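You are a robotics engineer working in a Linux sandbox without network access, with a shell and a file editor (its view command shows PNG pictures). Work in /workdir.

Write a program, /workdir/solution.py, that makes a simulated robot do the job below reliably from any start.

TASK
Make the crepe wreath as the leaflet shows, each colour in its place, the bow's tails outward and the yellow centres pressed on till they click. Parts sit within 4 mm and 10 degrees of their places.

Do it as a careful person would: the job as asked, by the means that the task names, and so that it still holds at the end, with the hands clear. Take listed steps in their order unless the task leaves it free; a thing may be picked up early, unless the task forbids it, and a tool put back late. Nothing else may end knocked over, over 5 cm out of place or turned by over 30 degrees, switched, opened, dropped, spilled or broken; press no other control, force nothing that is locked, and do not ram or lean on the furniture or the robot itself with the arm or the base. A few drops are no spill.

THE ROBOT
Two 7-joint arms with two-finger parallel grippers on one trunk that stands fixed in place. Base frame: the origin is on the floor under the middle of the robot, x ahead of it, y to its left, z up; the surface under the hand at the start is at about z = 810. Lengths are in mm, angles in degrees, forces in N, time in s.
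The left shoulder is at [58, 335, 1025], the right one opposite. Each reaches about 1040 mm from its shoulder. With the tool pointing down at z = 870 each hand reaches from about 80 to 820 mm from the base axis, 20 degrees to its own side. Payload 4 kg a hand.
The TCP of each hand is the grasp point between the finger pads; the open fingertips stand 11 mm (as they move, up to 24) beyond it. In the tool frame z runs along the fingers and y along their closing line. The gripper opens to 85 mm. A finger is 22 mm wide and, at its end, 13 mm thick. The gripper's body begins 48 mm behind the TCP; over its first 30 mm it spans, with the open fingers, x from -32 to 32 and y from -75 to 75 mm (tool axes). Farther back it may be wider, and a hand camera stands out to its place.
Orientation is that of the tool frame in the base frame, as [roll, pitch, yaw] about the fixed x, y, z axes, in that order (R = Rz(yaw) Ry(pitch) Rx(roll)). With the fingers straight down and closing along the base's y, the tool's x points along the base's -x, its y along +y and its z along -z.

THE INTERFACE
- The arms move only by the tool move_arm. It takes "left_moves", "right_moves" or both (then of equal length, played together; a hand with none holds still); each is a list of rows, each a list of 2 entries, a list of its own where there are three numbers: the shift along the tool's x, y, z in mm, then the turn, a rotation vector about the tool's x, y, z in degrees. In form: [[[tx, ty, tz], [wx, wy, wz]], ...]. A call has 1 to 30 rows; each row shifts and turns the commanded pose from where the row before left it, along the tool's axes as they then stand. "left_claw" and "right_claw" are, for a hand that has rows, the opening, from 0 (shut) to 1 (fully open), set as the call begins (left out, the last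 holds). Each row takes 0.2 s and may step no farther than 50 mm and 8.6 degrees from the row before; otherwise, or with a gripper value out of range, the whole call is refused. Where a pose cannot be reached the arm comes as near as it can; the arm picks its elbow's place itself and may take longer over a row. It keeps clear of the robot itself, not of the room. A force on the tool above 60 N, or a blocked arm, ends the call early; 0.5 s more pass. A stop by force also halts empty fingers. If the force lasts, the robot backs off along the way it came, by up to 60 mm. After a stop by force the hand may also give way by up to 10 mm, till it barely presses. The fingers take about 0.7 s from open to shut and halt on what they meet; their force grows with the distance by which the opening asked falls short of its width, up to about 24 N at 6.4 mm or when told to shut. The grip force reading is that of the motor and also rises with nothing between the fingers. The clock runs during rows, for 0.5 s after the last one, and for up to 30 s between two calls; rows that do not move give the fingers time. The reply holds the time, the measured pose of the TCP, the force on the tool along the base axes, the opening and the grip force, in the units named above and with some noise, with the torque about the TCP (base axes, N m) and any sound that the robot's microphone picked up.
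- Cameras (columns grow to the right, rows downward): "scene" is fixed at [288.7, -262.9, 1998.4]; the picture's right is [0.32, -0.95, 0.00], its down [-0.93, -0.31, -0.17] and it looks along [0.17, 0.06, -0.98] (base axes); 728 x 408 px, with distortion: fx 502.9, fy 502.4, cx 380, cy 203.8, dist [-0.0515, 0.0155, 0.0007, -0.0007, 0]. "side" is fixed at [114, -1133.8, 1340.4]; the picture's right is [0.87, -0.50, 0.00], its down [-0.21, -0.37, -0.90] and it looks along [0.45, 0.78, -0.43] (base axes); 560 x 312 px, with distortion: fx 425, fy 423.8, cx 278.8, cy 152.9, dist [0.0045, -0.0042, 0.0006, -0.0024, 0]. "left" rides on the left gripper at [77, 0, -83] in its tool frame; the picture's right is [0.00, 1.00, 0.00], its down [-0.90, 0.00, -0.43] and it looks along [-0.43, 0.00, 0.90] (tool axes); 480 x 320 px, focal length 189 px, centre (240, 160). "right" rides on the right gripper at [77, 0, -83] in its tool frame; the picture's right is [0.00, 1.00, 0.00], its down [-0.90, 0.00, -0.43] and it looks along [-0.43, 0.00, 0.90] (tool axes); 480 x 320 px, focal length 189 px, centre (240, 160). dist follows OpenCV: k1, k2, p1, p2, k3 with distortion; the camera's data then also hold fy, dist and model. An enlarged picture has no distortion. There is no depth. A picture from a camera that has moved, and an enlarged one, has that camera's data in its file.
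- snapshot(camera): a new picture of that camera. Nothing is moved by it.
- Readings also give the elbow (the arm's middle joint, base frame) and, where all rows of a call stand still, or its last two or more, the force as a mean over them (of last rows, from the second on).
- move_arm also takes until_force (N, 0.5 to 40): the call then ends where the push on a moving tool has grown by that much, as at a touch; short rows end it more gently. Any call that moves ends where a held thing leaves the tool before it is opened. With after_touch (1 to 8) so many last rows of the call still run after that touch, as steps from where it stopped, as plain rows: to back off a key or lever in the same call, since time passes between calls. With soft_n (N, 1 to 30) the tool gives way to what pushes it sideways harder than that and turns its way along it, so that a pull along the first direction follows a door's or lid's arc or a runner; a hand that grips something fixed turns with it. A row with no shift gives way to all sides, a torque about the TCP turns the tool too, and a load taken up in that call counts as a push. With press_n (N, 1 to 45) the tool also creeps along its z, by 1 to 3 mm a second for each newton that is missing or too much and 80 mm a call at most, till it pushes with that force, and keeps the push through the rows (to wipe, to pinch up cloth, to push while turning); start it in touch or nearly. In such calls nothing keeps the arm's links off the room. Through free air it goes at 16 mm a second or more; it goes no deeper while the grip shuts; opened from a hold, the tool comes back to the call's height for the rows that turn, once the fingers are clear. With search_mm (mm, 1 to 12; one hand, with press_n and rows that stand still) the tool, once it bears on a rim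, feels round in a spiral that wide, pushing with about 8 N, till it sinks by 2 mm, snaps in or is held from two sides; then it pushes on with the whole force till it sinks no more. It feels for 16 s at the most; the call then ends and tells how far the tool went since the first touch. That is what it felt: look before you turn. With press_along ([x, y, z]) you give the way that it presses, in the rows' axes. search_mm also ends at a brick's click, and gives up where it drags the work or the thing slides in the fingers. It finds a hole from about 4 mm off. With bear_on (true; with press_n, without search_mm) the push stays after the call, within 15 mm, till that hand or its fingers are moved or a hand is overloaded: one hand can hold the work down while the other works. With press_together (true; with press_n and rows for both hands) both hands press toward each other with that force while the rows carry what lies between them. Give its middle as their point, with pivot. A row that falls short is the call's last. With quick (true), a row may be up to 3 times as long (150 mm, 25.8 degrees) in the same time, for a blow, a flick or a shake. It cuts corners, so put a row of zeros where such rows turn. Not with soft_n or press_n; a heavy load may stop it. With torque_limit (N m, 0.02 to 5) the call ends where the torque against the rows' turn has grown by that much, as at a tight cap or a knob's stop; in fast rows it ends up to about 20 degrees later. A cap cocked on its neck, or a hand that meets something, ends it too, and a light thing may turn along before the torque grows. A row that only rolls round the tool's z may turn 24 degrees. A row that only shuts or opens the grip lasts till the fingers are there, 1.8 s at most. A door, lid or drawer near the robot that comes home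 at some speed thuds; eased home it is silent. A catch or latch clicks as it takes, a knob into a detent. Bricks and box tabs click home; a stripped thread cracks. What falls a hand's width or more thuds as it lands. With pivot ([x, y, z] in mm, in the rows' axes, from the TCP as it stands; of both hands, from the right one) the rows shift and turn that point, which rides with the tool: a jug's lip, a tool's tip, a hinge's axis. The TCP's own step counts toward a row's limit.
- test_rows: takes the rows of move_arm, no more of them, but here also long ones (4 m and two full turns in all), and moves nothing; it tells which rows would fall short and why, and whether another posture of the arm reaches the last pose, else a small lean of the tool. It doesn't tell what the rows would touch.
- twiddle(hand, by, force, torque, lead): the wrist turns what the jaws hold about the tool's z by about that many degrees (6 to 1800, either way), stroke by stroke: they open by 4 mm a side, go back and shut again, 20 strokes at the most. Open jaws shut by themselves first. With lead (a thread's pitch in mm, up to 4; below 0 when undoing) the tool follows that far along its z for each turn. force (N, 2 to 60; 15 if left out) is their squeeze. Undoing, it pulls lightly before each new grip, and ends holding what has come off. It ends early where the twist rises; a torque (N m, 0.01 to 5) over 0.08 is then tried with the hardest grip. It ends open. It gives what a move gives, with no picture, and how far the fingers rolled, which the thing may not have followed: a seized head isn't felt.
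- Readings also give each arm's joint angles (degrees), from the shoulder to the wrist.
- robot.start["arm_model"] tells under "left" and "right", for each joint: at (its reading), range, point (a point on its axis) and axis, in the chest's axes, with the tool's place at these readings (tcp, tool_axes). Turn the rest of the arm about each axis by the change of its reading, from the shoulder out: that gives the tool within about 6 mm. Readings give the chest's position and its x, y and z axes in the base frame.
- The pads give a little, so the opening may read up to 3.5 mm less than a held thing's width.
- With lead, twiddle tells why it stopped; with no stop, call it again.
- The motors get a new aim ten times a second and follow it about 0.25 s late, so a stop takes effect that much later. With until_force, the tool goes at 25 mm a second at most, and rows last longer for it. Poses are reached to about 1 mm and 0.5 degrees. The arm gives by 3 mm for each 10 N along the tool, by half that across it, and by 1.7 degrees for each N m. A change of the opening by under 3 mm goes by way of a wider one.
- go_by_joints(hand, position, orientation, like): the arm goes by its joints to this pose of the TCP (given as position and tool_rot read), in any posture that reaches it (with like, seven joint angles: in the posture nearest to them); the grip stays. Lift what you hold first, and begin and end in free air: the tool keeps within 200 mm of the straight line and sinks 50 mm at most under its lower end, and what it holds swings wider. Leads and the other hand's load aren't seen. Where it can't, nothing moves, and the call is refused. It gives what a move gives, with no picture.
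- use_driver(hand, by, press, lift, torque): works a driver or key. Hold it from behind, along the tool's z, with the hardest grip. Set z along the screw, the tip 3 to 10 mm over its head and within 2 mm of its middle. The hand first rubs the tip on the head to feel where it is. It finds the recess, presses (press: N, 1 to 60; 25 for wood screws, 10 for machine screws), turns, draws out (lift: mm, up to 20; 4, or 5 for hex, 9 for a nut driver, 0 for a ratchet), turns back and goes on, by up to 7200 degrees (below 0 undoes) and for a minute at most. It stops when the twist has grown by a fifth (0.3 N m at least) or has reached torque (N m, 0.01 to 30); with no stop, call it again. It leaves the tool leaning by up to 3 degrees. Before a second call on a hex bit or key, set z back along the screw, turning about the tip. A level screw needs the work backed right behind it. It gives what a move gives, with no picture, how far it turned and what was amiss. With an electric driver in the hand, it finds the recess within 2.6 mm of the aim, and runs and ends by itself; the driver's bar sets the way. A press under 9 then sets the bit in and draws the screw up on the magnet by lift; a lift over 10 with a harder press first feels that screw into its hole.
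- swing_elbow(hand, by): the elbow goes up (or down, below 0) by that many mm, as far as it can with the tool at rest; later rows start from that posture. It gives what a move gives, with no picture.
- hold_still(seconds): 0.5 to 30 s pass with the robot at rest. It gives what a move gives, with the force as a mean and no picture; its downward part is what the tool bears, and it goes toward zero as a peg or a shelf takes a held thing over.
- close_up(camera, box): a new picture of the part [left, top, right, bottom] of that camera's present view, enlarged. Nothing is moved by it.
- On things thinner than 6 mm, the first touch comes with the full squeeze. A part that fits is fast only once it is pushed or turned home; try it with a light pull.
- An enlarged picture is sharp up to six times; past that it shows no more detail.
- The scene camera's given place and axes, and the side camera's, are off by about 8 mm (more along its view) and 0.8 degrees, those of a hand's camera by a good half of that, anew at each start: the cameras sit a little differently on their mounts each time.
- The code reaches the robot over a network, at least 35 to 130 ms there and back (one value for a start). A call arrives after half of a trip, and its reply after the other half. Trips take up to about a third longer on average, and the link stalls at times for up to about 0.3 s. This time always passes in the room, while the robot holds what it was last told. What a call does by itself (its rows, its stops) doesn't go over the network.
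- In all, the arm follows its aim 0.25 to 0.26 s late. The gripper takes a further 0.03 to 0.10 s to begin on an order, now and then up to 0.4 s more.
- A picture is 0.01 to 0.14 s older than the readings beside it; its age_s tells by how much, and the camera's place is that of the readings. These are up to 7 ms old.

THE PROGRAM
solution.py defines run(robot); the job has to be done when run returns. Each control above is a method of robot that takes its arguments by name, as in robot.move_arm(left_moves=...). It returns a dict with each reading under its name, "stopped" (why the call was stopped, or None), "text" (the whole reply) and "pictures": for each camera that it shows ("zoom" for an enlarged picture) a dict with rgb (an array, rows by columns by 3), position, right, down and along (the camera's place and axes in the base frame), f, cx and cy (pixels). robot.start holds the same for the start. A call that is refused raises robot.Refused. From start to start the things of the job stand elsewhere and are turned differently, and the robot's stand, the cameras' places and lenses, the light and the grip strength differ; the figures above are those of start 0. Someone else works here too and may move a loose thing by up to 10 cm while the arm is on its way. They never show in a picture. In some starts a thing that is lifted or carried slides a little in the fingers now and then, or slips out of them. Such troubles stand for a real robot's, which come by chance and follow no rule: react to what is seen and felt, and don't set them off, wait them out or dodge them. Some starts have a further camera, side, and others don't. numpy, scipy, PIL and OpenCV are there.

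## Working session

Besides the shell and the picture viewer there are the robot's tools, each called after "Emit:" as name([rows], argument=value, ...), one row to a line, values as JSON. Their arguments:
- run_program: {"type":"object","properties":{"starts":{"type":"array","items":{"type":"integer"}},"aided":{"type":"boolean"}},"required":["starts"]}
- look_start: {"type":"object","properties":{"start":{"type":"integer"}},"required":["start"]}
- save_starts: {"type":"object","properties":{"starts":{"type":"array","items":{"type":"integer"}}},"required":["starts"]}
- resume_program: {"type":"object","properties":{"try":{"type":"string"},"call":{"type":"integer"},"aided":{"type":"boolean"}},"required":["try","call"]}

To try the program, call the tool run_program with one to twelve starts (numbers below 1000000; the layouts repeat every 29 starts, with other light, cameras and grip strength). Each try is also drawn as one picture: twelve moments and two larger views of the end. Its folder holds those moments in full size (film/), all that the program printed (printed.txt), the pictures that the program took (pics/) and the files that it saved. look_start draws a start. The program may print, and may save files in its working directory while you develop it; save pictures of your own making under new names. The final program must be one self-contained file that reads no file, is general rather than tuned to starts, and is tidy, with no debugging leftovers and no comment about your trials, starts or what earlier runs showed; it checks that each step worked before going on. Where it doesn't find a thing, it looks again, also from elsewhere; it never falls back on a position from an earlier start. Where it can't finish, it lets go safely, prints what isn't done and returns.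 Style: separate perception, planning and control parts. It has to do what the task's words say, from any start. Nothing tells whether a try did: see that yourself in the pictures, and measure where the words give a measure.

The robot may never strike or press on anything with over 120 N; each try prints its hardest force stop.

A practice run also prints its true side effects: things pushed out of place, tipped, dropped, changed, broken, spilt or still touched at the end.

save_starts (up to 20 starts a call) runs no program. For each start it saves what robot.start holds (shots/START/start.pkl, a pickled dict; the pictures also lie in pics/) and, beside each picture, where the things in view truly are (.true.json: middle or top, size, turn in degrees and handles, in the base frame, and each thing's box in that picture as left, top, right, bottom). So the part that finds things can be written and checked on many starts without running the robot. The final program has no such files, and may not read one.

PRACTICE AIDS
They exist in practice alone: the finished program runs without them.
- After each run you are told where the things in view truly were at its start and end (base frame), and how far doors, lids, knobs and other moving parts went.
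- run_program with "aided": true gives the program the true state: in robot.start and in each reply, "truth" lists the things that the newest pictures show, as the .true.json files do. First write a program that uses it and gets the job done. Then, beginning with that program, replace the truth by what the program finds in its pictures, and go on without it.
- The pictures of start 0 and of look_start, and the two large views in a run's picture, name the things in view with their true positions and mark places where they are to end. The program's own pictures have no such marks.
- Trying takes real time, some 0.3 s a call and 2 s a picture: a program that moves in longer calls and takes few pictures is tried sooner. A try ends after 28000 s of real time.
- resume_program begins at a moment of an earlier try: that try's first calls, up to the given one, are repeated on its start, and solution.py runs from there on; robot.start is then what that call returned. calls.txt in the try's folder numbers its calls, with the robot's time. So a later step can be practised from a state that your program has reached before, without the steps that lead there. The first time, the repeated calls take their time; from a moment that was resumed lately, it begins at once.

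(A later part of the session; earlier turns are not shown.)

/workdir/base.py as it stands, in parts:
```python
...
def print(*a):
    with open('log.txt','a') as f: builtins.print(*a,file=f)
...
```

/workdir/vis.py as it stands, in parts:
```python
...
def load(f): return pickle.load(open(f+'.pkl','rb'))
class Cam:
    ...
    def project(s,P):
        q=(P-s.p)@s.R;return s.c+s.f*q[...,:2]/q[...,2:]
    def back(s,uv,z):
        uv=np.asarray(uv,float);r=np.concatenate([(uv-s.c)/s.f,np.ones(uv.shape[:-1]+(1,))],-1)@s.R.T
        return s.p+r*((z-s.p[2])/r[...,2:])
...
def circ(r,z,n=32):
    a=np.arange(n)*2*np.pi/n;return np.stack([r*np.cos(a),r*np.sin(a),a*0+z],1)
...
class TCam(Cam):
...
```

View /workdir/pics/m.png

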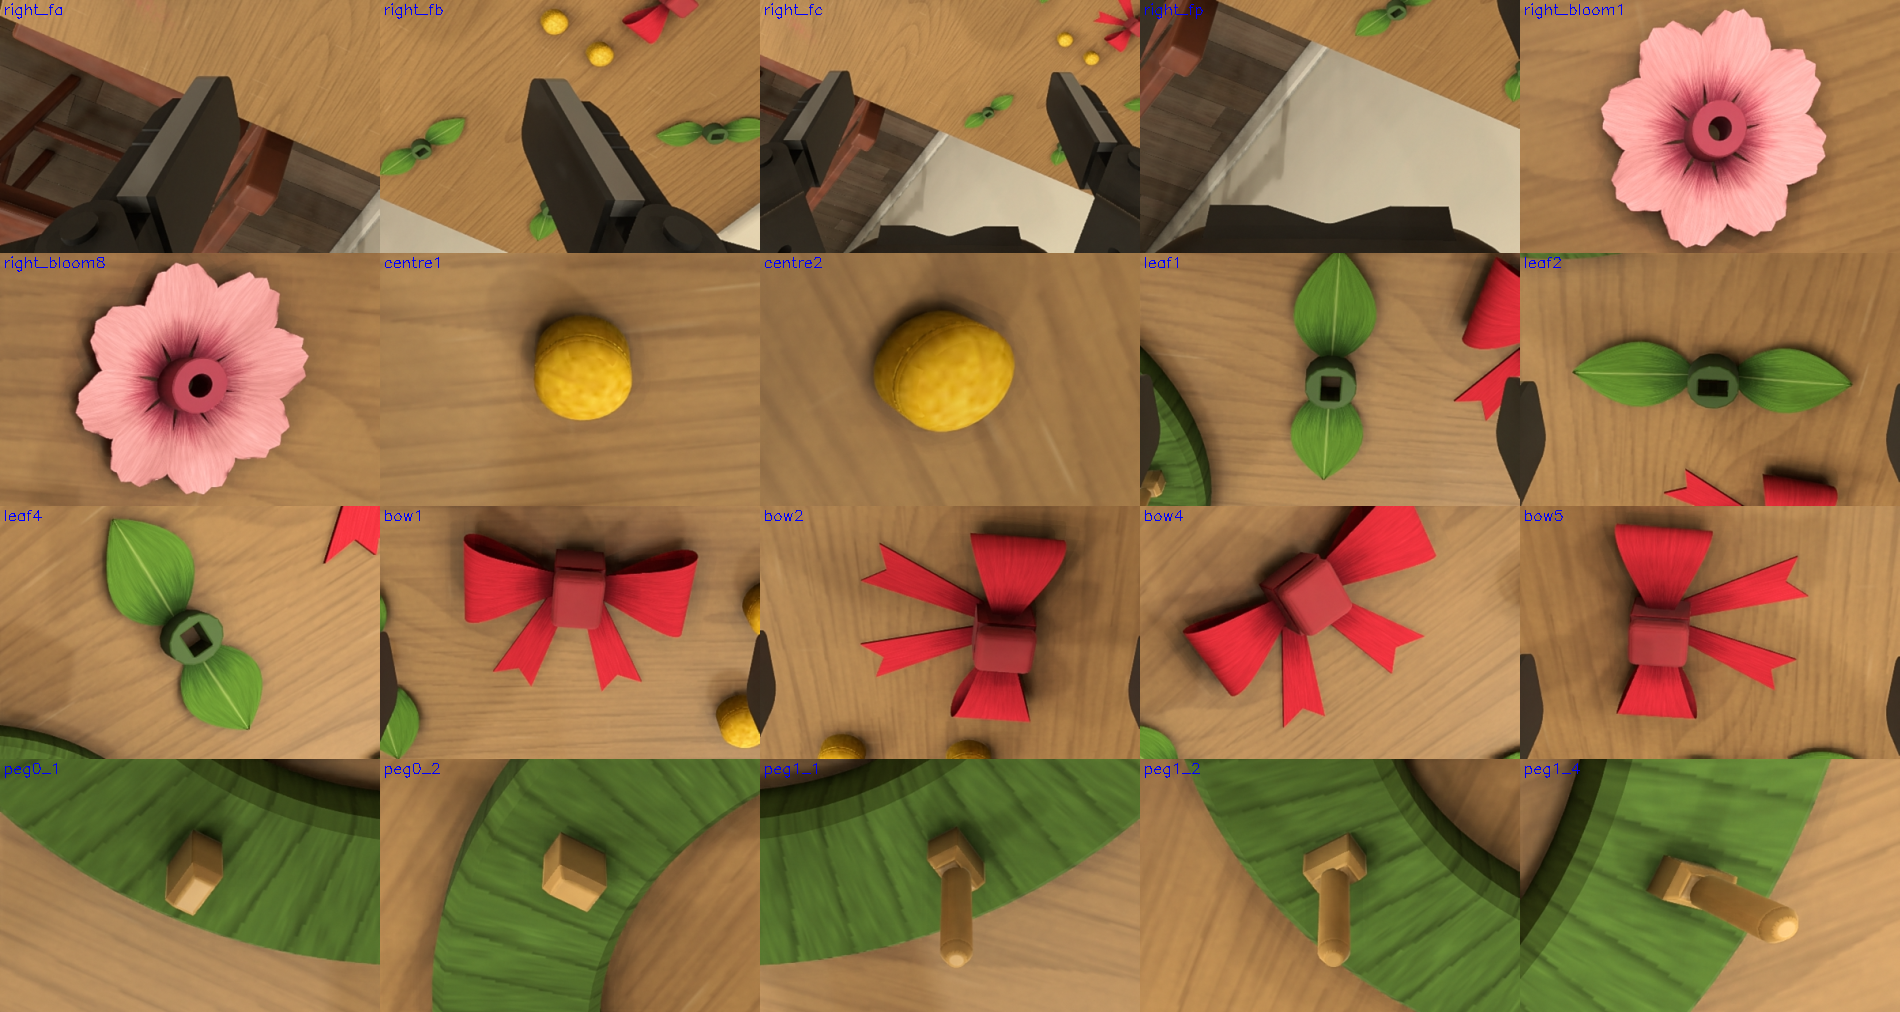

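```bash
cd /workdir; cat >> vis.py <<'E'
def cedges(rgb,uv,n,rng,sig=1.0,near=None):
    t=np.arange(-rng-2,rng+2.01,.5);P=(uv[:,None]+t[None,:,None]*n[:,None]-.5).astype(np.float32)
    im=cv2.GaussianBlur(rgb.astype(np.float32),(0,0),.7)
    v=cv2.remap(im,P[...,0],P[...,1],cv2.INTER_LINEAR,borderMode=cv2.BORDER_REPLICATE)
    g=np.linalg.norm(gaussian_filter1d(v,sig*2,order=1,axis=1,mode='nearest'),axis=2)*2
    peak=(g[:,1:-1]>=g[:,:-2])&(g[:,1:-1]>g[:,2:])
    sc=np.where(peak,np.sqrt(g[:,1:-1])*np.exp(-.5*(t[1:-1]/rng)**2*2),0)
    k=sc.argmax(1)+1;i=np.arange(len(k));a,b,c=g[i,k-1],g[i,k],g[i,k+1]
    off=t[k]+.5*np.clip(.5*(a-c)/np.minimum(a-2*b+c,-1e-9),-1,1)
    ins=(uv>3).all(1)&(uv[:,0]<rgb.shape[1]-3)&(uv[:,1]<rgb.shape[0]-3)
    return uv+off[:,None]*n,b*ins*peak.any(1)
def normals(cam,P,T):
    uv=cam.project(P);d=cam.project(P+.1*T)-uv;d/=np.linalg.norm(d,axis=-1,keepdims=True)+1e-12
    return uv,np.stack([d[...,1],-d[...,0]],-1)
def gsearch(cam,P,T,offs,sig=2):
    im=cv2.GaussianBlur(np.log(cam.rgb.astype(np.float32)+25),(0,0),sig)
    gx=cv2.Sobel(im,-1,1,0)/8;gy=cv2.Sobel(im,-1,0,1)/8
    uv,n=normals(cam,P,T);sc=[]
    for o in np.array_split(offs,len(offs)//3000+1):
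        q=(cam.project(P[None]+o[:,None])-.5).astype(np.float32)
        a=cv2.remap(gx,q[...,0],q[...,1],cv2.INTER_LINEAR);b=cv2.remap(gy,q[...,0],q[...,1],cv2.INTER_LINEAR)
        gn=np.linalg.norm(a*n[:,:1]+b*n[:,1:],axis=2);gt=np.linalg.norm(a*n[:,1:]-b*n[:,:1],axis=2)
        sc.append(np.tanh((gn-gt)*sig/.1).mean(1))
    sc=np.concatenate(sc);return offs[sc.argmax()],sc.max()
def grid(*ax): return np.stack(np.meshgrid(*ax,indexing='ij'),-1).reshape(-1,len(ax))
def tang(P): return (np.roll(P,-1,0)-np.roll(P,1,0))/np.linalg.norm(np.roll(P,-1,0)-np.roll(P,1,0),axis=1)[:,None]
def draw(cam,P,col=(0,255,255),im=None,s=2):
    if im is None: im=cv2.resize(cam.rgb,None,fx=s,fy=s,interpolation=cv2.INTER_CUBIC)
    for u in cam.project(P)*s: cv2.circle(im,(int(u[0]),int(u[1])),1,col,-1)
    return im
E
cat > ba2.py <<'E'
from vis import *
def run(st,h,freef):
    pics=[load(f'runs/007_start{st}/{h}_bloom{i}') for i in range(14)]
    g=TCam(pics[4]).back(np.array([240,160.]),823)
    t=min((t for t in pics[4]['truth'] if 'bloom' in t['name']),key=lambda t:np.linalg.norm(t['centre']-g))
    c=np.array([*t['centre'][:2],823.])
    M=lambda x:np.vstack([circ(x[9],0,40),circ(x[10],0,60)])+x[6:9]
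    T=np.vstack([tang(circ(1,0,40)),tang(circ(1,0,60))])
    x=np.r_[np.zeros(6),c,3.35,7.8,0]
    ob=[]
    for p in pics:
        cam=TCam(p);o,s=gsearch(cam,M(x),T,grid(np.arange(-16,16,.4),np.arange(-16,16,.4),[0]),1.5);ob.append(cam.project(c+o))
    def r0(y): return np.r_[np.concatenate([TCam(p,y[:6]).project(y[6:9])-u for p,u in zip(pics,ob)]),y[:6]*.01]
    r=least_squares(r0,x[:9],loss='soft_l1');x[:9]=r.x
    # per view circle fits
    C=[];
    for p in pics:
        cam=TCam(p,x[:6]);y=np.r_[x[6:8],3.35,7.8]
        f=lambda y:np.vstack([circ(y[2],0,40),circ(y[3],0,60)])+[y[0],y[1],x[8]]
        for rng in (3,2,1.5):
            uv,n=normals(cam,f(y),T);e,s=cedges(p['rgb'],uv,n,rng);w=np.minimum(s/8,1)
            y=least_squares(lambda y:w*np.sum((cam.project(f(y))-e)*n,1),y,loss='cauchy',f_scale=.3).x
        C.append((cam.project(np.r_[y[:2],x[8]]),cam.f/((x[6:9]-cam.p)@cam.R[:,2]),y[2],y[3]))
    def r1(y): return np.r_[np.concatenate([(TCam(p,y[:6],y[9]*freef).project(y[6:9])-u[0])/u[1] for p,u in zip(pics,C)]),y[9]*.01]
    r=least_squares(r1,np.r_[x[:9],0],loss='soft_l1',f_scale=.2)
    sd=np.sqrt(np.diag(np.linalg.inv(r.jac.T@r.jac)))*r.fun.std()
    print(st,h,t['name'][:5],r.x[:6],r.x[6:9]-c,'df %.4f'%r.x[9],'rms %.3f'%r.fun.std(),'sd',sd[:9].round(2),'r',np.median([u[2:] for u in C],0))
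    return r.x
if __name__=='__main__':
  X={}
  for st in (0,17,9):
    for h in ('left','right'):
        run(st,h,1);X[st,h]=run(st,h,0)
  pickle.dump(X,open('ba2.pkl','wb'))
E
time python3 ba2.py
```

```text
0 left orang [ 1.005 -1.114 -2.547  0.449  0.402  0.232] [ 0.02  -0.561 -0.541] df 0.0067 rms 0.114 sd [0.45 0.23 1.76 0.14 0.07 0.05 0.04 0.05 0.17] r [3.402 7.951]
0 left orang [ 0.768 -1.122 -1.493  0.373  0.404  0.233] [ 0.02  -0.543 -0.534] df 0.0000 rms 0.115 sd [0.23 0.23 0.24 0.07 0.07 0.05 0.04 0.04 0.17] r [3.402 7.951]
0 right pink  [-2.299 -5.124  1.298  0.204 -0.421 -0.42 ] [ 0.056  0.288 -0.428] df 0.0044 rms 0.110 sd [0.4  0.22 1.53 0.13 0.06 0.05 0.04 0.04 0.16] r [3.457 7.933]
0 right pink  [-2.449 -5.117  1.964  0.155 -0.425 -0.421] [ 0.058  0.284 -0.418] df 0.0000 rms 0.111 sd [0.22 0.22 0.22 0.06 0.06 0.05 0.04 0.04 0.16] r [3.457 7.933]
17 left pink  [ 0.091 -3.025 -5.261  0.322  0.088  0.153] [-0.056  0.068 -0.747] df 0.0006 rms 0.134 sd [0.56 0.33 2.21 0.17 0.09 0.06 0.05 0.06 0.2 ] r [3.379 7.934]
17 left pink  [ 0.07  -3.025 -5.165  0.315  0.088  0.153] [-0.057  0.069 -0.746] df 0.0000 rms 0.134 sd [0.28 0.33 0.3  0.08 0.09 0.06 0.05 0.05 0.2 ] r [3.379 7.934]
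17 right pink  [ 2.726  0.169 -4.836  0.052 -0.249 -0.269] [-0.035  0.234 -0.462] df 0.0257 rms 0.101 sd [0.37 0.2  1.36 0.1  0.06 0.04 0.04 0.03 0.14] r [3.4   7.944]
17 right pink  [ 1.731  0.079 -0.704 -0.221 -0.225 -0.266] [-0.006  0.227 -0.463] df 0.0000 rms 0.117 sd [0.23 0.24 0.24 0.07 0.07 0.05 0.05 0.04 0.17] r [3.4   7.944]
9 left white [ 4.67  -2.763 -8.24  -0.357  0.053  0.227] [ 0.272 -0.353 -0.467] df 0.0004 rms 0.071 sd [0.28 0.14 1.05 0.08 0.04 0.03 0.02 0.03 0.1 ] r [3.398 7.914]
9 left white [ 4.654 -2.764 -8.176 -0.361  0.053  0.227] [ 0.272 -0.353 -0.466] df 0.0000 rms 0.071 sd [0.13 0.14 0.13 0.04 0.04 0.03 0.02 0.02 0.09] r [3.398 7.914]
9 right orang [-5.296  0.893  3.021  0.268  0.155 -0.093] [-0.32  -0.158 -0.149] df -0.0165 rms 0.117 sd [0.44 0.23 1.68 0.14 0.07 0.05 0.04 0.04 0.17] r [3.429 7.9  ]
9 right orang [-4.712  0.97   0.447  0.451  0.127 -0.099] [-0.338 -0.162 -0.201] df 0.0000 rms 0.131 sd [0.27 0.24 0.25 0.08 0.07 0.06 0.05 0.05 0.2 ] r [3.429 7.9  ]
real	0m48.057s
user	0m42.284s
sys	0m6.688s
```

```bash
cd /workdir; ls; cat base.py; cat vis.py
```

```text
ba.pkl
ba.py
ba2.pkl
ba2.py
base.py
geo.py
meas.py
mont.py
pics
runs
shots
solution.py
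start0
t1.py
t2.py
tr.py
vis.py
import numpy as np, time, pickle
from scipy.spatial.transform import Rotation as Rot
from PIL import Image
np.set_printoptions(suppress=True,precision=2,linewidth=200)
def rpy(v): return Rot.from_euler('xyz',v,degrees=True).as_matrix()
def att(head=0.,tilt=0.):
    return Rot.from_euler('z',head,degrees=True).as_matrix()@np.diag([1.,-1,-1])@Rot.from_euler('y',tilt,degrees=True).as_matrix()
SH={'left':np.array([58,335,1025.]),'right':np.array([58,-335,1025.])}
def wrap(a): return (a+180)%360-180
CAM=np.array([77,0,-83.]);AL=np.array([-0.4307,0,0.9024]);DN=np.array([-0.9024,0,-0.4307])
class Arm:
    def __init__(s,robot,h):
        s.r=robot;s.h=h;s.upd(robot.start)
    def upd(s,o):
        s.o=o;s.p=np.array(o[s.h+'_position'],float);s.R=rpy(o[s.h+'_tool_rot'])
    def az(s,p): d=np.array(p[:2])-SH[s.h][:2]; return np.degrees(np.arctan2(d[1],d[0]))
    def ht(s):
        y=s.R[:,1];head=np.degrees(np.arctan2(y[0],-y[1]));f=np.array([np.cos(np.radians(head)),np.sin(np.radians(head)),0])
        return head,np.degrees(np.arctan2(s.R[:,2]@f,-s.R[2,2]))
    def rows(s,p,head,tilt,step=45,ang=8):
        p=np.array(p,float);h0,t0=s.ht()
        a0=s.az(s.p);a1=s.az(p)
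        dh=wrap(head-a1)-wrap(h0-a0)+a1-a0
        if abs(wrap(dh))<3: dh=wrap(dh)
        n=int(max(1,np.ceil(np.linalg.norm(p-s.p)/step),np.ceil(np.hypot(dh,tilt-t0)/ang)))
        out=[];Rc=s.R.copy();d=(p-s.p)/n
        for i in range(1,n+1):
            Rn=att(h0+dh*i/n,t0+(tilt-t0)*i/n)
            out.append([(Rc.T@d).tolist(),Rot.from_matrix(Rc.T@Rn).as_rotvec(degrees=True).tolist()]);Rc=Rn
        return out
    def go(s,p,head=None,tilt=None,claw=None,step=45,still=0,**kw):
        if head is not None: s.head=head
        if tilt is not None: s.tilt=tilt
        rows=s.rows(p,s.head,s.tilt,step)+[[[0,0,0],[0,0,0]]]*still
        while rows:
            a={s.h+'_moves':rows[:30]};rows=rows[30:]
            if claw is not None:a[s.h+'_claw']=claw
            o=s.r.move_arm(**a,**kw)
        s.upd(o)
        extra={k:v for k,v in o.items() if not k.startswith(('left','right','chest','truth','pictures','text','clock','stopped'))}
        print(s.h[0],np.round(p,1),round(s.head),round(s.tilt),'err',s.p-p,Rot.from_matrix(s.R@att(s.head,s.tilt).T).as_rotvec(degrees=True),'F',o[s.h+'_contact_force'],'w',o[s.h+'_grip_width'],o[s.h+'_grasp_force'],np.round(o[s.h+'_joint angles']).astype(int),o['stopped'],o['clock'],extra or '')
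        return o
    def view(s,P,dist,head,tilt,**kw):
        R=att(head,tilt);return s.go(np.array(P,float)-R@(CAM+dist*AL),head,tilt,**kw)
    def snap(s,name):
        p=s.r.snapshot(camera=s.h)['pictures'][s.h];p.update(tp=s.p,tR=s.R,w=s.o[s.h+'_grip_width'],truth=s.o.get('truth'));save(p,name);return p
    def zoom(s,P,half,name):
        c=s.R.T@(np.array(P,float)-s.p)-CAM
        z=c@AL;u=240+188.8*c[1]/z;v=160+188.8*(c@DN)/z
        w=max(40,half*188.8/z*1.5);h=w/1.5
        u=np.clip(u,w,480-w);v=np.clip(v,h,320-h)
        z=s.r.close_up(camera=s.h,box=[int(u-w),int(v-h),int(u+w),int(v+h)])
        p=z['pictures']['zoom'];p.update(tp=s.p,tR=s.R,w=s.o[s.h+'_grip_width'],truth=z.get('truth'));save(p,name);return p
import builtins
def print(*a):
    with open('log.txt','a') as f: builtins.print(*a,file=f)
def save(pic,name):
    Image.fromarray(pic['rgb']).save(name+'.png'); pickle.dump(pic,open(name+'.pkl','wb'))
import numpy as np, cv2, pickle
from scipy.spatial.transform import Rotation as Rot
from scipy.optimize import least_squares
from scipy.ndimage import map_coordinates, gaussian_filter1d
np.set_printoptions(suppress=True,precision=3,linewidth=200)
def load(f): return pickle.load(open(f+'.pkl','rb'))
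class Cam:
    def __init__(s,pic,c=np.zeros(6),df=0):
        R=np.stack([pic['right'],pic['down'],pic['along']],1);u,_,v=np.linalg.svd(R);R=u@v
        s.p=pic['position']+R@c[:3];s.R=R@Rot.from_rotvec(c[3:6],degrees=True).as_matrix()
        s.f=pic['f']*(1+df);s.c=np.array([pic['cx'],pic['cy']]);s.rgb=pic['rgb']
    def project(s,P):
        q=(P-s.p)@s.R;return s.c+s.f*q[...,:2]/q[...,2:]
    def back(s,uv,z):
        uv=np.asarray(uv,float);r=np.concatenate([(uv-s.c)/s.f,np.ones(uv.shape[:-1]+(1,))],-1)@s.R.T
        return s.p+r*((z-s.p[2])/r[...,2:])
    def ortho(s,c,z,half,res):
        g=np.arange(-half,half,res)+res/2
        X,Y=np.meshgrid(c[0]-g,c[1]-g,indexing='ij')
        uv=s.project(np.stack([X,Y,X*0+z],-1)).astype(np.float32)-.5
        return cv2.remap(s.rgb,uv[...,0],uv[...,1],cv2.INTER_CUBIC)
def circ(r,z,n=32):
    a=np.arange(n)*2*np.pi/n;return np.stack([r*np.cos(a),r*np.sin(a),a*0+z],1)
def rect(a,b,z): return np.array([[a,b,z],[-a,b,z],[-a,-b,z],[a,-b,z]],float)
def Rz(a): return Rot.from_euler('z',a,degrees=True).as_matrix()
def hull(cam,V,step):
    uv=cam.project(V);h=cv2.convexHull(uv.astype(np.float32),returnPoints=False).ravel()
    a,b=h,np.roll(h,-1);d=uv[b]-uv[a];L=np.linalg.norm(d,axis=1);cum=np.r_[0,np.cumsum(L)]
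    t=np.arange(step/2,cum[-1],step);k=np.searchsorted(cum,t)-1;w=(t-cum[k])/L[k]
    n=np.stack([d[k,1],-d[k,0]],1)/L[k,None]
    if np.mean(np.sum(n*(uv[a[k]]-uv.mean(0)),1))<0:n=-n
    return a[k],b[k],w[:,None],n
def edges(F,uv,n,rng):
    t=np.arange(-rng,rng+.01,.5);P=uv[:,None]+t[None,:,None]*n[:,None]-.5
    v=map_coordinates(F,[P[...,1],P[...,0]],order=1,cval=np.nan)
    g=-gaussian_filter1d(np.nan_to_num(v),1.5,order=1,axis=1,mode='nearest')*2;g[np.isnan(v).any(1)]=0
    k=np.clip(g.argmax(1),1,len(t)-2);i=np.arange(len(k));a,b,c=g[i,k-1],g[i,k],g[i,k+1]
    off=t[k]+.5*np.clip(.5*(a-c)/np.minimum(a-2*b+c,-1e-9),-1,1)
    return uv+off[:,None]*n,b
N0=np.stack([[0,1,0],[-0.9024,0,-0.4307],[-0.4307,0,0.9024]],1);N0/=np.linalg.norm(N0,axis=0)
class TCam(Cam):
    def __init__(s,pic,c=np.zeros(6),df=0,tool=False):
        tp,tR=(np.zeros(3),np.eye(3)) if tool else (pic['tp'],pic['tR'])
        s.p=tp+tR@(np.array([77,0,-83.])+c[:3]);s.R=tR@N0@Rot.from_rotvec(c[3:6],degrees=True).as_matrix()
        s.f=pic['f']*(1+df);s.c=np.array([pic['cx'],pic['cy']]);s.rgb=pic['rgb']
def green(rgb):
    f=rgb.astype(np.float32);return (f[...,1]-f[...,0])/(f[...,1]+f[...,0]+20)
def cedges(rgb,uv,n,rng,sig=1.0,near=None):
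    t=np.arange(-rng-2,rng+2.01,.5);P=(uv[:,None]+t[None,:,None]*n[:,None]-.5).astype(np.float32)
    im=cv2.GaussianBlur(rgb.astype(np.float32),(0,0),.7)
    v=cv2.remap(im,P[...,0],P[...,1],cv2.INTER_LINEAR,borderMode=cv2.BORDER_REPLICATE)
    g=np.linalg.norm(gaussian_filter1d(v,sig*2,order=1,axis=1,mode='nearest'),axis=2)*2
    peak=(g[:,1:-1]>=g[:,:-2])&(g[:,1:-1]>g[:,2:])
    sc=np.where(peak,np.sqrt(g[:,1:-1])*np.exp(-.5*(t[1:-1]/rng)**2*2),0)
    k=sc.argmax(1)+1;i=np.arange(len(k));a,b,c=g[i,k-1],g[i,k],g[i,k+1]
    off=t[k]+.5*np.clip(.5*(a-c)/np.minimum(a-2*b+c,-1e-9),-1,1)
    ins=(uv>3).all(1)&(uv[:,0]<rgb.shape[1]-3)&(uv[:,1]<rgb.shape[0]-3)
    return uv+off[:,None]*n,b*ins*peak.any(1)
def normals(cam,P,T):
    uv=cam.project(P);d=cam.project(P+.1*T)-uv;d/=np.linalg.norm(d,axis=-1,keepdims=True)+1e-12
    return uv,np.stack([d[...,1],-d[...,0]],-1)
def gsearch(cam,P,T,offs,sig=2):
    im=cv2.GaussianBlur(np.log(cam.rgb.astype(np.float32)+25),(0,0),sig)
    gx=cv2.Sobel(im,-1,1,0)/8;gy=cv2.Sobel(im,-1,0,1)/8
    uv,n=normals(cam,P,T);sc=[]
    for o in np.array_split(offs,len(offs)//3000+1):
        q=(cam.project(P[None]+o[:,None])-.5).astype(np.float32)
        a=cv2.remap(gx,q[...,0],q[...,1],cv2.INTER_LINEAR);b=cv2.remap(gy,q[...,0],q[...,1],cv2.INTER_LINEAR)
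        gn=np.linalg.norm(a*n[:,:1]+b*n[:,1:],axis=2);gt=np.linalg.norm(a*n[:,1:]-b*n[:,:1],axis=2)
        sc.append(np.tanh((gn-gt)*sig/.1).mean(1))
    sc=np.concatenate(sc);return offs[sc.argmax()],sc.max()
def grid(*ax): return np.stack(np.meshgrid(*ax,indexing='ij'),-1).reshape(-1,len(ax))
def tang(P): return (np.roll(P,-1,0)-np.roll(P,1,0))/np.linalg.norm(np.roll(P,-1,0)-np.roll(P,1,0),axis=1)[:,None]
def draw(cam,P,col=(0,255,255),im=None,s=2):
    if im is None: im=cv2.resize(cam.rgb,None,fx=s,fy=s,interpolation=cv2.INTER_CUBIC)
    for u in cam.project(P)*s: cv2.circle(im,(int(u[0]),int(u[1])),1,col,-1)
    return im
```

```bash
cd /workdir; cat ba2.py; cat tr.py; cat mont.py; cat solution.py | tail -80; ls runs/007_start0 | head -100
```

```text
from vis import *
def run(st,h,freef):
    pics=[load(f'runs/007_start{st}/{h}_bloom{i}') for i in range(14)]
    g=TCam(pics[4]).back(np.array([240,160.]),823)
    t=min((t for t in pics[4]['truth'] if 'bloom' in t['name']),key=lambda t:np.linalg.norm(t['centre']-g))
    c=np.array([*t['centre'][:2],823.])
    M=lambda x:np.vstack([circ(x[9],0,40),circ(x[10],0,60)])+x[6:9]
    T=np.vstack([tang(circ(1,0,40)),tang(circ(1,0,60))])
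    x=np.r_[np.zeros(6),c,3.35,7.8,0]
    ob=[]
    for p in pics:
        cam=TCam(p);o,s=gsearch(cam,M(x),T,grid(np.arange(-16,16,.4),np.arange(-16,16,.4),[0]),1.5);ob.append(cam.project(c+o))
    def r0(y): return np.r_[np.concatenate([TCam(p,y[:6]).project(y[6:9])-u for p,u in zip(pics,ob)]),y[:6]*.01]
    r=least_squares(r0,x[:9],loss='soft_l1');x[:9]=r.x
    # per view circle fits
    C=[];
    for p in pics:
        cam=TCam(p,x[:6]);y=np.r_[x[6:8],3.35,7.8]
        f=lambda y:np.vstack([circ(y[2],0,40),circ(y[3],0,60)])+[y[0],y[1],x[8]]
        for rng in (3,2,1.5):
            uv,n=normals(cam,f(y),T);e,s=cedges(p['rgb'],uv,n,rng);w=np.minimum(s/8,1)
            y=least_squares(lambda y:w*np.sum((cam.project(f(y))-e)*n,1),y,loss='cauchy',f_scale=.3).x
        C.append((cam.project(np.r_[y[:2],x[8]]),cam.f/((x[6:9]-cam.p)@cam.R[:,2]),y[2],y[3]))
    def r1(y): return np.r_[np.concatenate([(TCam(p,y[:6],y[9]*freef).project(y[6:9])-u[0])/u[1] for p,u in zip(pics,C)]),y[9]*.01]
    r=least_squares(r1,np.r_[x[:9],0],loss='soft_l1',f_scale=.2)
    sd=np.sqrt(np.diag(np.linalg.inv(r.jac.T@r.jac)))*r.fun.std()
    print(st,h,t['name'][:5],r.x[:6],r.x[6:9]-c,'df %.4f'%r.x[9],'rms %.3f'%r.fun.std(),'sd',sd[:9].round(2),'r',np.median([u[2:] for u in C],0))
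    return r.x
if __name__=='__main__':
  X={}
  for st in (0,17,9):
    for h in ('left','right'):
        run(st,h,1);X[st,h]=run(st,h,0)
  pickle.dump(X,open('ba2.pkl','wb'))
import json,glob,pickle,numpy as np
def truth(i):
    out=[]
    for f in glob.glob(f'shots/{i}/pics/*.true.json'):
        for t in json.load(open(f))['things']:
            if not any(o['name']==t['name'] and o['centre']==t['centre'] for o in out): out.append(t)
    return out
if __name__=='__main__':
  for i in range(29):
    T=truth(i); s=pickle.load(open(f'shots/{i}/start.pkl','rb'))
    print(i,list(s['pictures']),'scene',s['pictures']['scene']['position'],s['pictures']['scene']['rgb'].shape, s['pictures']['right']['rgb'].shape,s['pictures']['right']['f'], 'L',s['left_position'],s['left_tool_rot'],'R',s['right_position'],s['right_tool_rot'], s['chest position'])
    from collections import defaultdict
    d=defaultdict(list)
    for t in T: d[t['name']].append(t)
    for k in sorted(d): print('    ',k,d[k][0]['size'],d[k][0]['foot_top_z'],[(int(t['centre'][0]),int(t['centre'][1]),int(t['yaw'])) for t in d[k]])
import sys,cv2,numpy as np,os
from PIL import Image
def mont(files,out,cols=3,w=480,h=320):
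    t=[]
    for f in files:
        im=np.array(Image.open(f).convert('RGB')) if isinstance(f,str) else f
        s=min(w/im.shape[1],h/im.shape[0]); im=cv2.resize(im,None,fx=s,fy=s,interpolation=cv2.INTER_CUBIC if s>1 else cv2.INTER_AREA)
        c=np.zeros((h,w,3),np.uint8);c[:im.shape[0],:im.shape[1]]=im[:h,:w]
        if isinstance(f,str): cv2.putText(c,os.path.basename(f)[:-4],(3,14),0,.5,(0,0,255),1)
        t.append(c)
    while len(t)%cols:t.append(t[0]*0)
    Image.fromarray(np.vstack([np.hstack(t[i:i+cols]) for i in range(0,len(t),cols)])).save(out)
if __name__=='__main__':
    mont(sys.argv[4:],sys.argv[1],int(sys.argv[2]),int(sys.argv[3]),int(sys.argv[3])*2//3)
    return Rot.from_euler('z',head,degrees=True).as_matrix()@np.diag([1.,-1,-1])@Rot.from_euler('y',tilt,degrees=True).as_matrix()
SH={'left':np.array([58,335,1025.]),'right':np.array([58,-335,1025.])}
def wrap(a): return (a+180)%360-180
CAM=np.array([77,0,-83.]);AL=np.array([-0.4307,0,0.9024]);DN=np.array([-0.9024,0,-0.4307])
class Arm:
    def __init__(s,robot,h):
        s.r=robot;s.h=h;s.upd(robot.start)
    def upd(s,o):
        s.o=o;s.p=np.array(o[s.h+'_position'],float);s.R=rpy(o[s.h+'_tool_rot'])
    def az(s,p): d=np.array(p[:2])-SH[s.h][:2]; return np.degrees(np.arctan2(d[1],d[0]))
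    def ht(s):
        y=s.R[:,1];head=np.degrees(np.arctan2(y[0],-y[1]));f=np.array([np.cos(np.radians(head)),np.sin(np.radians(head)),0])
        return head,np.degrees(np.arctan2(s.R[:,2]@f,-s.R[2,2]))
    def rows(s,p,head,tilt,step=45,ang=8):
        p=np.array(p,float);h0,t0=s.ht()
        a0=s.az(s.p);a1=s.az(p)
        dh=wrap(head-a1)-wrap(h0-a0)+a1-a0
        if abs(wrap(dh))<3: dh=wrap(dh)
        n=int(max(1,np.ceil(np.linalg.norm(p-s.p)/step),np.ceil(np.hypot(dh,tilt-t0)/ang)))
        out=[];Rc=s.R.copy();d=(p-s.p)/n
        for i in range(1,n+1):
            Rn=att(h0+dh*i/n,t0+(tilt-t0)*i/n)
            out.append([(Rc.T@d).tolist(),Rot.from_matrix(Rc.T@Rn).as_rotvec(degrees=True).tolist()]);Rc=Rn
        return out
    def go(s,p,head=None,tilt=None,claw=None,step=45,still=0,**kw):
        if head is not None: s.head=head
        if tilt is not None: s.tilt=tilt
        rows=s.rows(p,s.head,s.tilt,step)+[[[0,0,0],[0,0,0]]]*still
        while rows:
            a={s.h+'_moves':rows[:30]};rows=rows[30:]
            if claw is not None:a[s.h+'_claw']=claw
            o=s.r.move_arm(**a,**kw)
        s.upd(o)
        extra={k:v for k,v in o.items() if not k.startswith(('left','right','chest','truth','pictures','text','clock','stopped'))}
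        print(s.h[0],np.round(p,1),round(s.head),round(s.tilt),'err',s.p-p,Rot.from_matrix(s.R@att(s.head,s.tilt).T).as_rotvec(degrees=True),'F',o[s.h+'_contact_force'],'w',o[s.h+'_grip_width'],o[s.h+'_grasp_force'],np.round(o[s.h+'_joint angles']).astype(int),o['stopped'],o['clock'],extra or '')
        return o
    def view(s,P,dist,head,tilt,**kw):
        R=att(head,tilt);return s.go(np.array(P,float)-R@(CAM+dist*AL),head,tilt,**kw)
    def snap(s,name):
        p=s.r.snapshot(camera=s.h)['pictures'][s.h];p.update(tp=s.p,tR=s.R,w=s.o[s.h+'_grip_width'],truth=s.o.get('truth'));save(p,name);return p
    def zoom(s,P,half,name):
        c=s.R.T@(np.array(P,float)-s.p)-CAM
        z=c@AL;u=240+188.8*c[1]/z;v=160+188.8*(c@DN)/z
        w=max(40,half*188.8/z*1.5);h=w/1.5
        u=np.clip(u,w,480-w);v=np.clip(v,h,320-h)
        z=s.r.close_up(camera=s.h,box=[int(u-w),int(v-h),int(u+w),int(v+h)])
        p=z['pictures']['zoom'];p.update(tp=s.p,tR=s.R,w=s.o[s.h+'_grip_width'],truth=z.get('truth'));save(p,name);return p
import builtins
def print(*a):
    with open('log.txt','a') as f: builtins.print(*a,file=f)
def save(pic,name):
    Image.fromarray(pic['rgb']).save(name+'.png'); pickle.dump(pic,open(name+'.pkl','wb'))
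def look(A,P,head,tilt,off,half,name):
    Rm=att(head,tilt);p=np.array(P,float)-Rm@np.array(off,float)
    A.go(p,head,tilt,still=2);A.zoom(P,half,name)
def run(robot):
    L=Arm(robot,'left');R=Arm(robot,'right')
    T=robot.start['truth']
    ring=[t for t in T if t['name']=='wreath ring'][0]
    def near(A,key):
        return np.array(min((t for t in T if key in t['name']),key=lambda t:abs(np.linalg.norm(np.array(t['centre'][:2])-SH[A.h][:2])-520))['centre'],float)
    for A,sg in ((L,-1),(R,1)):
        A.go([380,-sg*400,1100],sg*120,0,still=2)
        for n,box in (('fa',[80,165,230,265]),('fb',[250,165,400,265]),('fc',[110,150,370,320]),('fp',[165,220,315,320])):
            p=robot.close_up(camera=A.h,box=box)['pictures']['zoom'];p.update(tp=A.p,tR=A.R,w=A.o[A.h+'_grip_width']);save(p,f'{A.h}_{n}')
    V=[(120,0,(0,0,90)),(120,15,(60,50,110)),(70,0,(70,-50,90)),(70,30,(0,0,100)),(20,0,(0,0,80)),(20,0,(0,0,200)),(0,30,(0,0,100)),(0,20,(80,0,90)),(-40,10,(40,80,90)),(-40,30,(40,-70,110)),(-100,0,(0,0,90)),(-100,25,(60,0,120)),(-60,0,(20,0,85)),(0,10,(-20,0,100))]
    for A,sg in ((L,-1),(R,1)):
        P=near(A,'bloom');a=A.az(P)
        for i,(h,t,off) in enumerate(V): look(A,P,a+sg*h,t,off,38,f'{A.h}_bloom{i}')
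        if A is L:
            P=near(A,'centre');a=A.az(P)
            for i,(h,t,off) in enumerate([(0,0,(70,0,70)),(0,0,(-40,0,70)),(60,0,(20,100,70)),(-60,20,(0,0,80))]): look(A,P,a+h,t,off,15,f'centre{i}')
            L.go([300,450,1100],0,0)
    W=[(0,0,(70,0,75)),(0,0,(-40,0,75)),(90,0,(-40,0,75)),(45,20,(20,0,85)),(-45,0,(40,90,75)),(-90,0,(-30,0,75))]
    for key,half in (('leaf',50),('bow',48)):
        P=near(R,key);a=R.az(P)
        for i,(h,t,off) in enumerate(W): look(R,P,a+h,t,off,half,f'{key}{i}')
    for k in (0,1):
        y=np.radians(ring['yaw']-90+k*360/7);P=np.array([ring['centre'][0]+100*np.cos(y),ring['centre'][1]+100*np.sin(y),835]);a=R.az(P)
        for i,(h,t,off) in enumerate(W): look(R,P,a+h,t,np.array(off)-[0,0,20],22,f'peg{k}_{i}')
bow0.pkl
bow0.png
bow1.pkl
bow1.png
bow2.pkl
bow2.png
bow3.pkl
bow3.png
bow4.pkl
bow4.png
bow5.pkl
bow5.png
calls.txt
centre0.pkl
centre0.png
centre1.pkl
centre1.png
centre2.pkl
centre2.png
centre3.pkl
centre3.png
film
film.png
leaf0.pkl
leaf0.png
leaf1.pkl
leaf1.png
leaf2.pkl
leaf2.png
leaf3.pkl
leaf3.png
leaf4.pkl
leaf4.png
leaf5.pkl
leaf5.png
left_bloom0.pkl
left_bloom0.png
left_bloom1.pkl
left_bloom1.png
left_bloom10.pkl
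left_bloom10.png
left_bloom11.pkl
left_bloom11.png
left_bloom12.pkl
left_bloom12.png
left_bloom13.pkl
left_bloom13.png
left_bloom2.pkl
left_bloom2.png
left_bloom3.pkl
left_bloom3.png
left_bloom4.pkl
left_bloom4.png
left_bloom5.pkl
left_bloom5.png
left_bloom6.pkl
left_bloom6.png
left_bloom7.pkl
left_bloom7.png
left_bloom8.pkl
left_bloom8.png
left_bloom9.pkl
left_bloom9.png
left_fa.pkl
left_fa.png
left_fb.pkl
left_fb.png
left_fc.pkl
left_fc.png
left_fp.pkl
left_fp.png
log.txt
peg0_0.pkl
peg0_0.png
peg0_1.pkl
peg0_1.png
peg0_2.pkl
peg0_2.png
peg0_3.pkl
peg0_3.png
peg0_4.pkl
peg0_4.png
peg0_5.pkl
peg0_5.png
peg1_0.pkl
peg1_0.png
peg1_1.pkl
peg1_1.png
peg1_2.pkl
peg1_2.png
peg1_3.pkl
peg1_3.png
peg1_4.pkl
peg1_4.png
peg1_5.pkl
peg1_5.png
pics
printed.txt
right_bloom0.pkl
right_bloom0.png
```

View /workdir/runs/003_start0/a_leaflet.png

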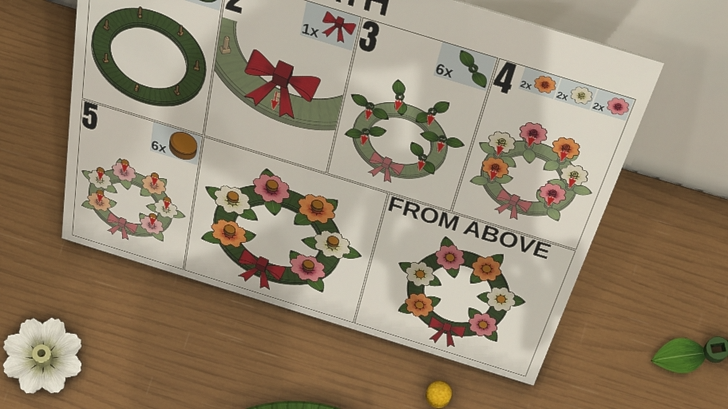

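View /workdir/start0/pics/000_scene.png

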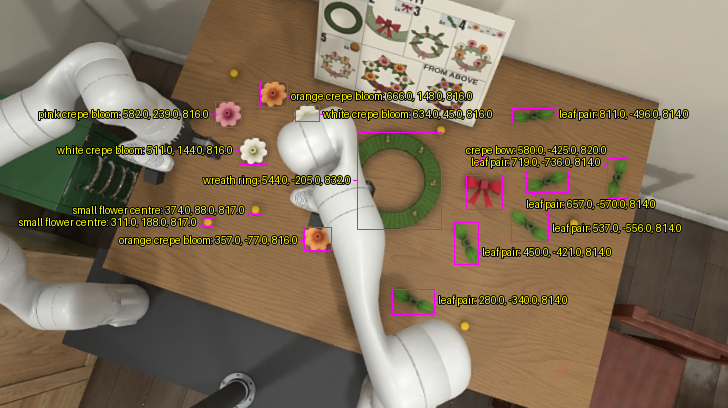

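```bash
cd /workdir; D=runs/007_start17; python3 mont.py m.png 3 480 $D/leaf0.png $D/leaf3.png $D/bow0.png $D/bow3.png $D/right_bloom0.png $D/right_bloom3.png $D/centre0.png $D/peg0_0.png $D/peg1_0.png $D/right_fa.png $D/right_fc.png $D/right_fp.png; ls runs/003_start0
```

```text
a_leaflet.pkl
a_leaflet.png
a_ring.pkl
a_ring.png
a_scene.pkl
a_scene.png
b_right.pkl
b_right.png
b_zoom.pkl
b_zoom.png
c_right.pkl
c_right.png
calls.txt
film
film.png
pics
printed.txt
solution.py
```

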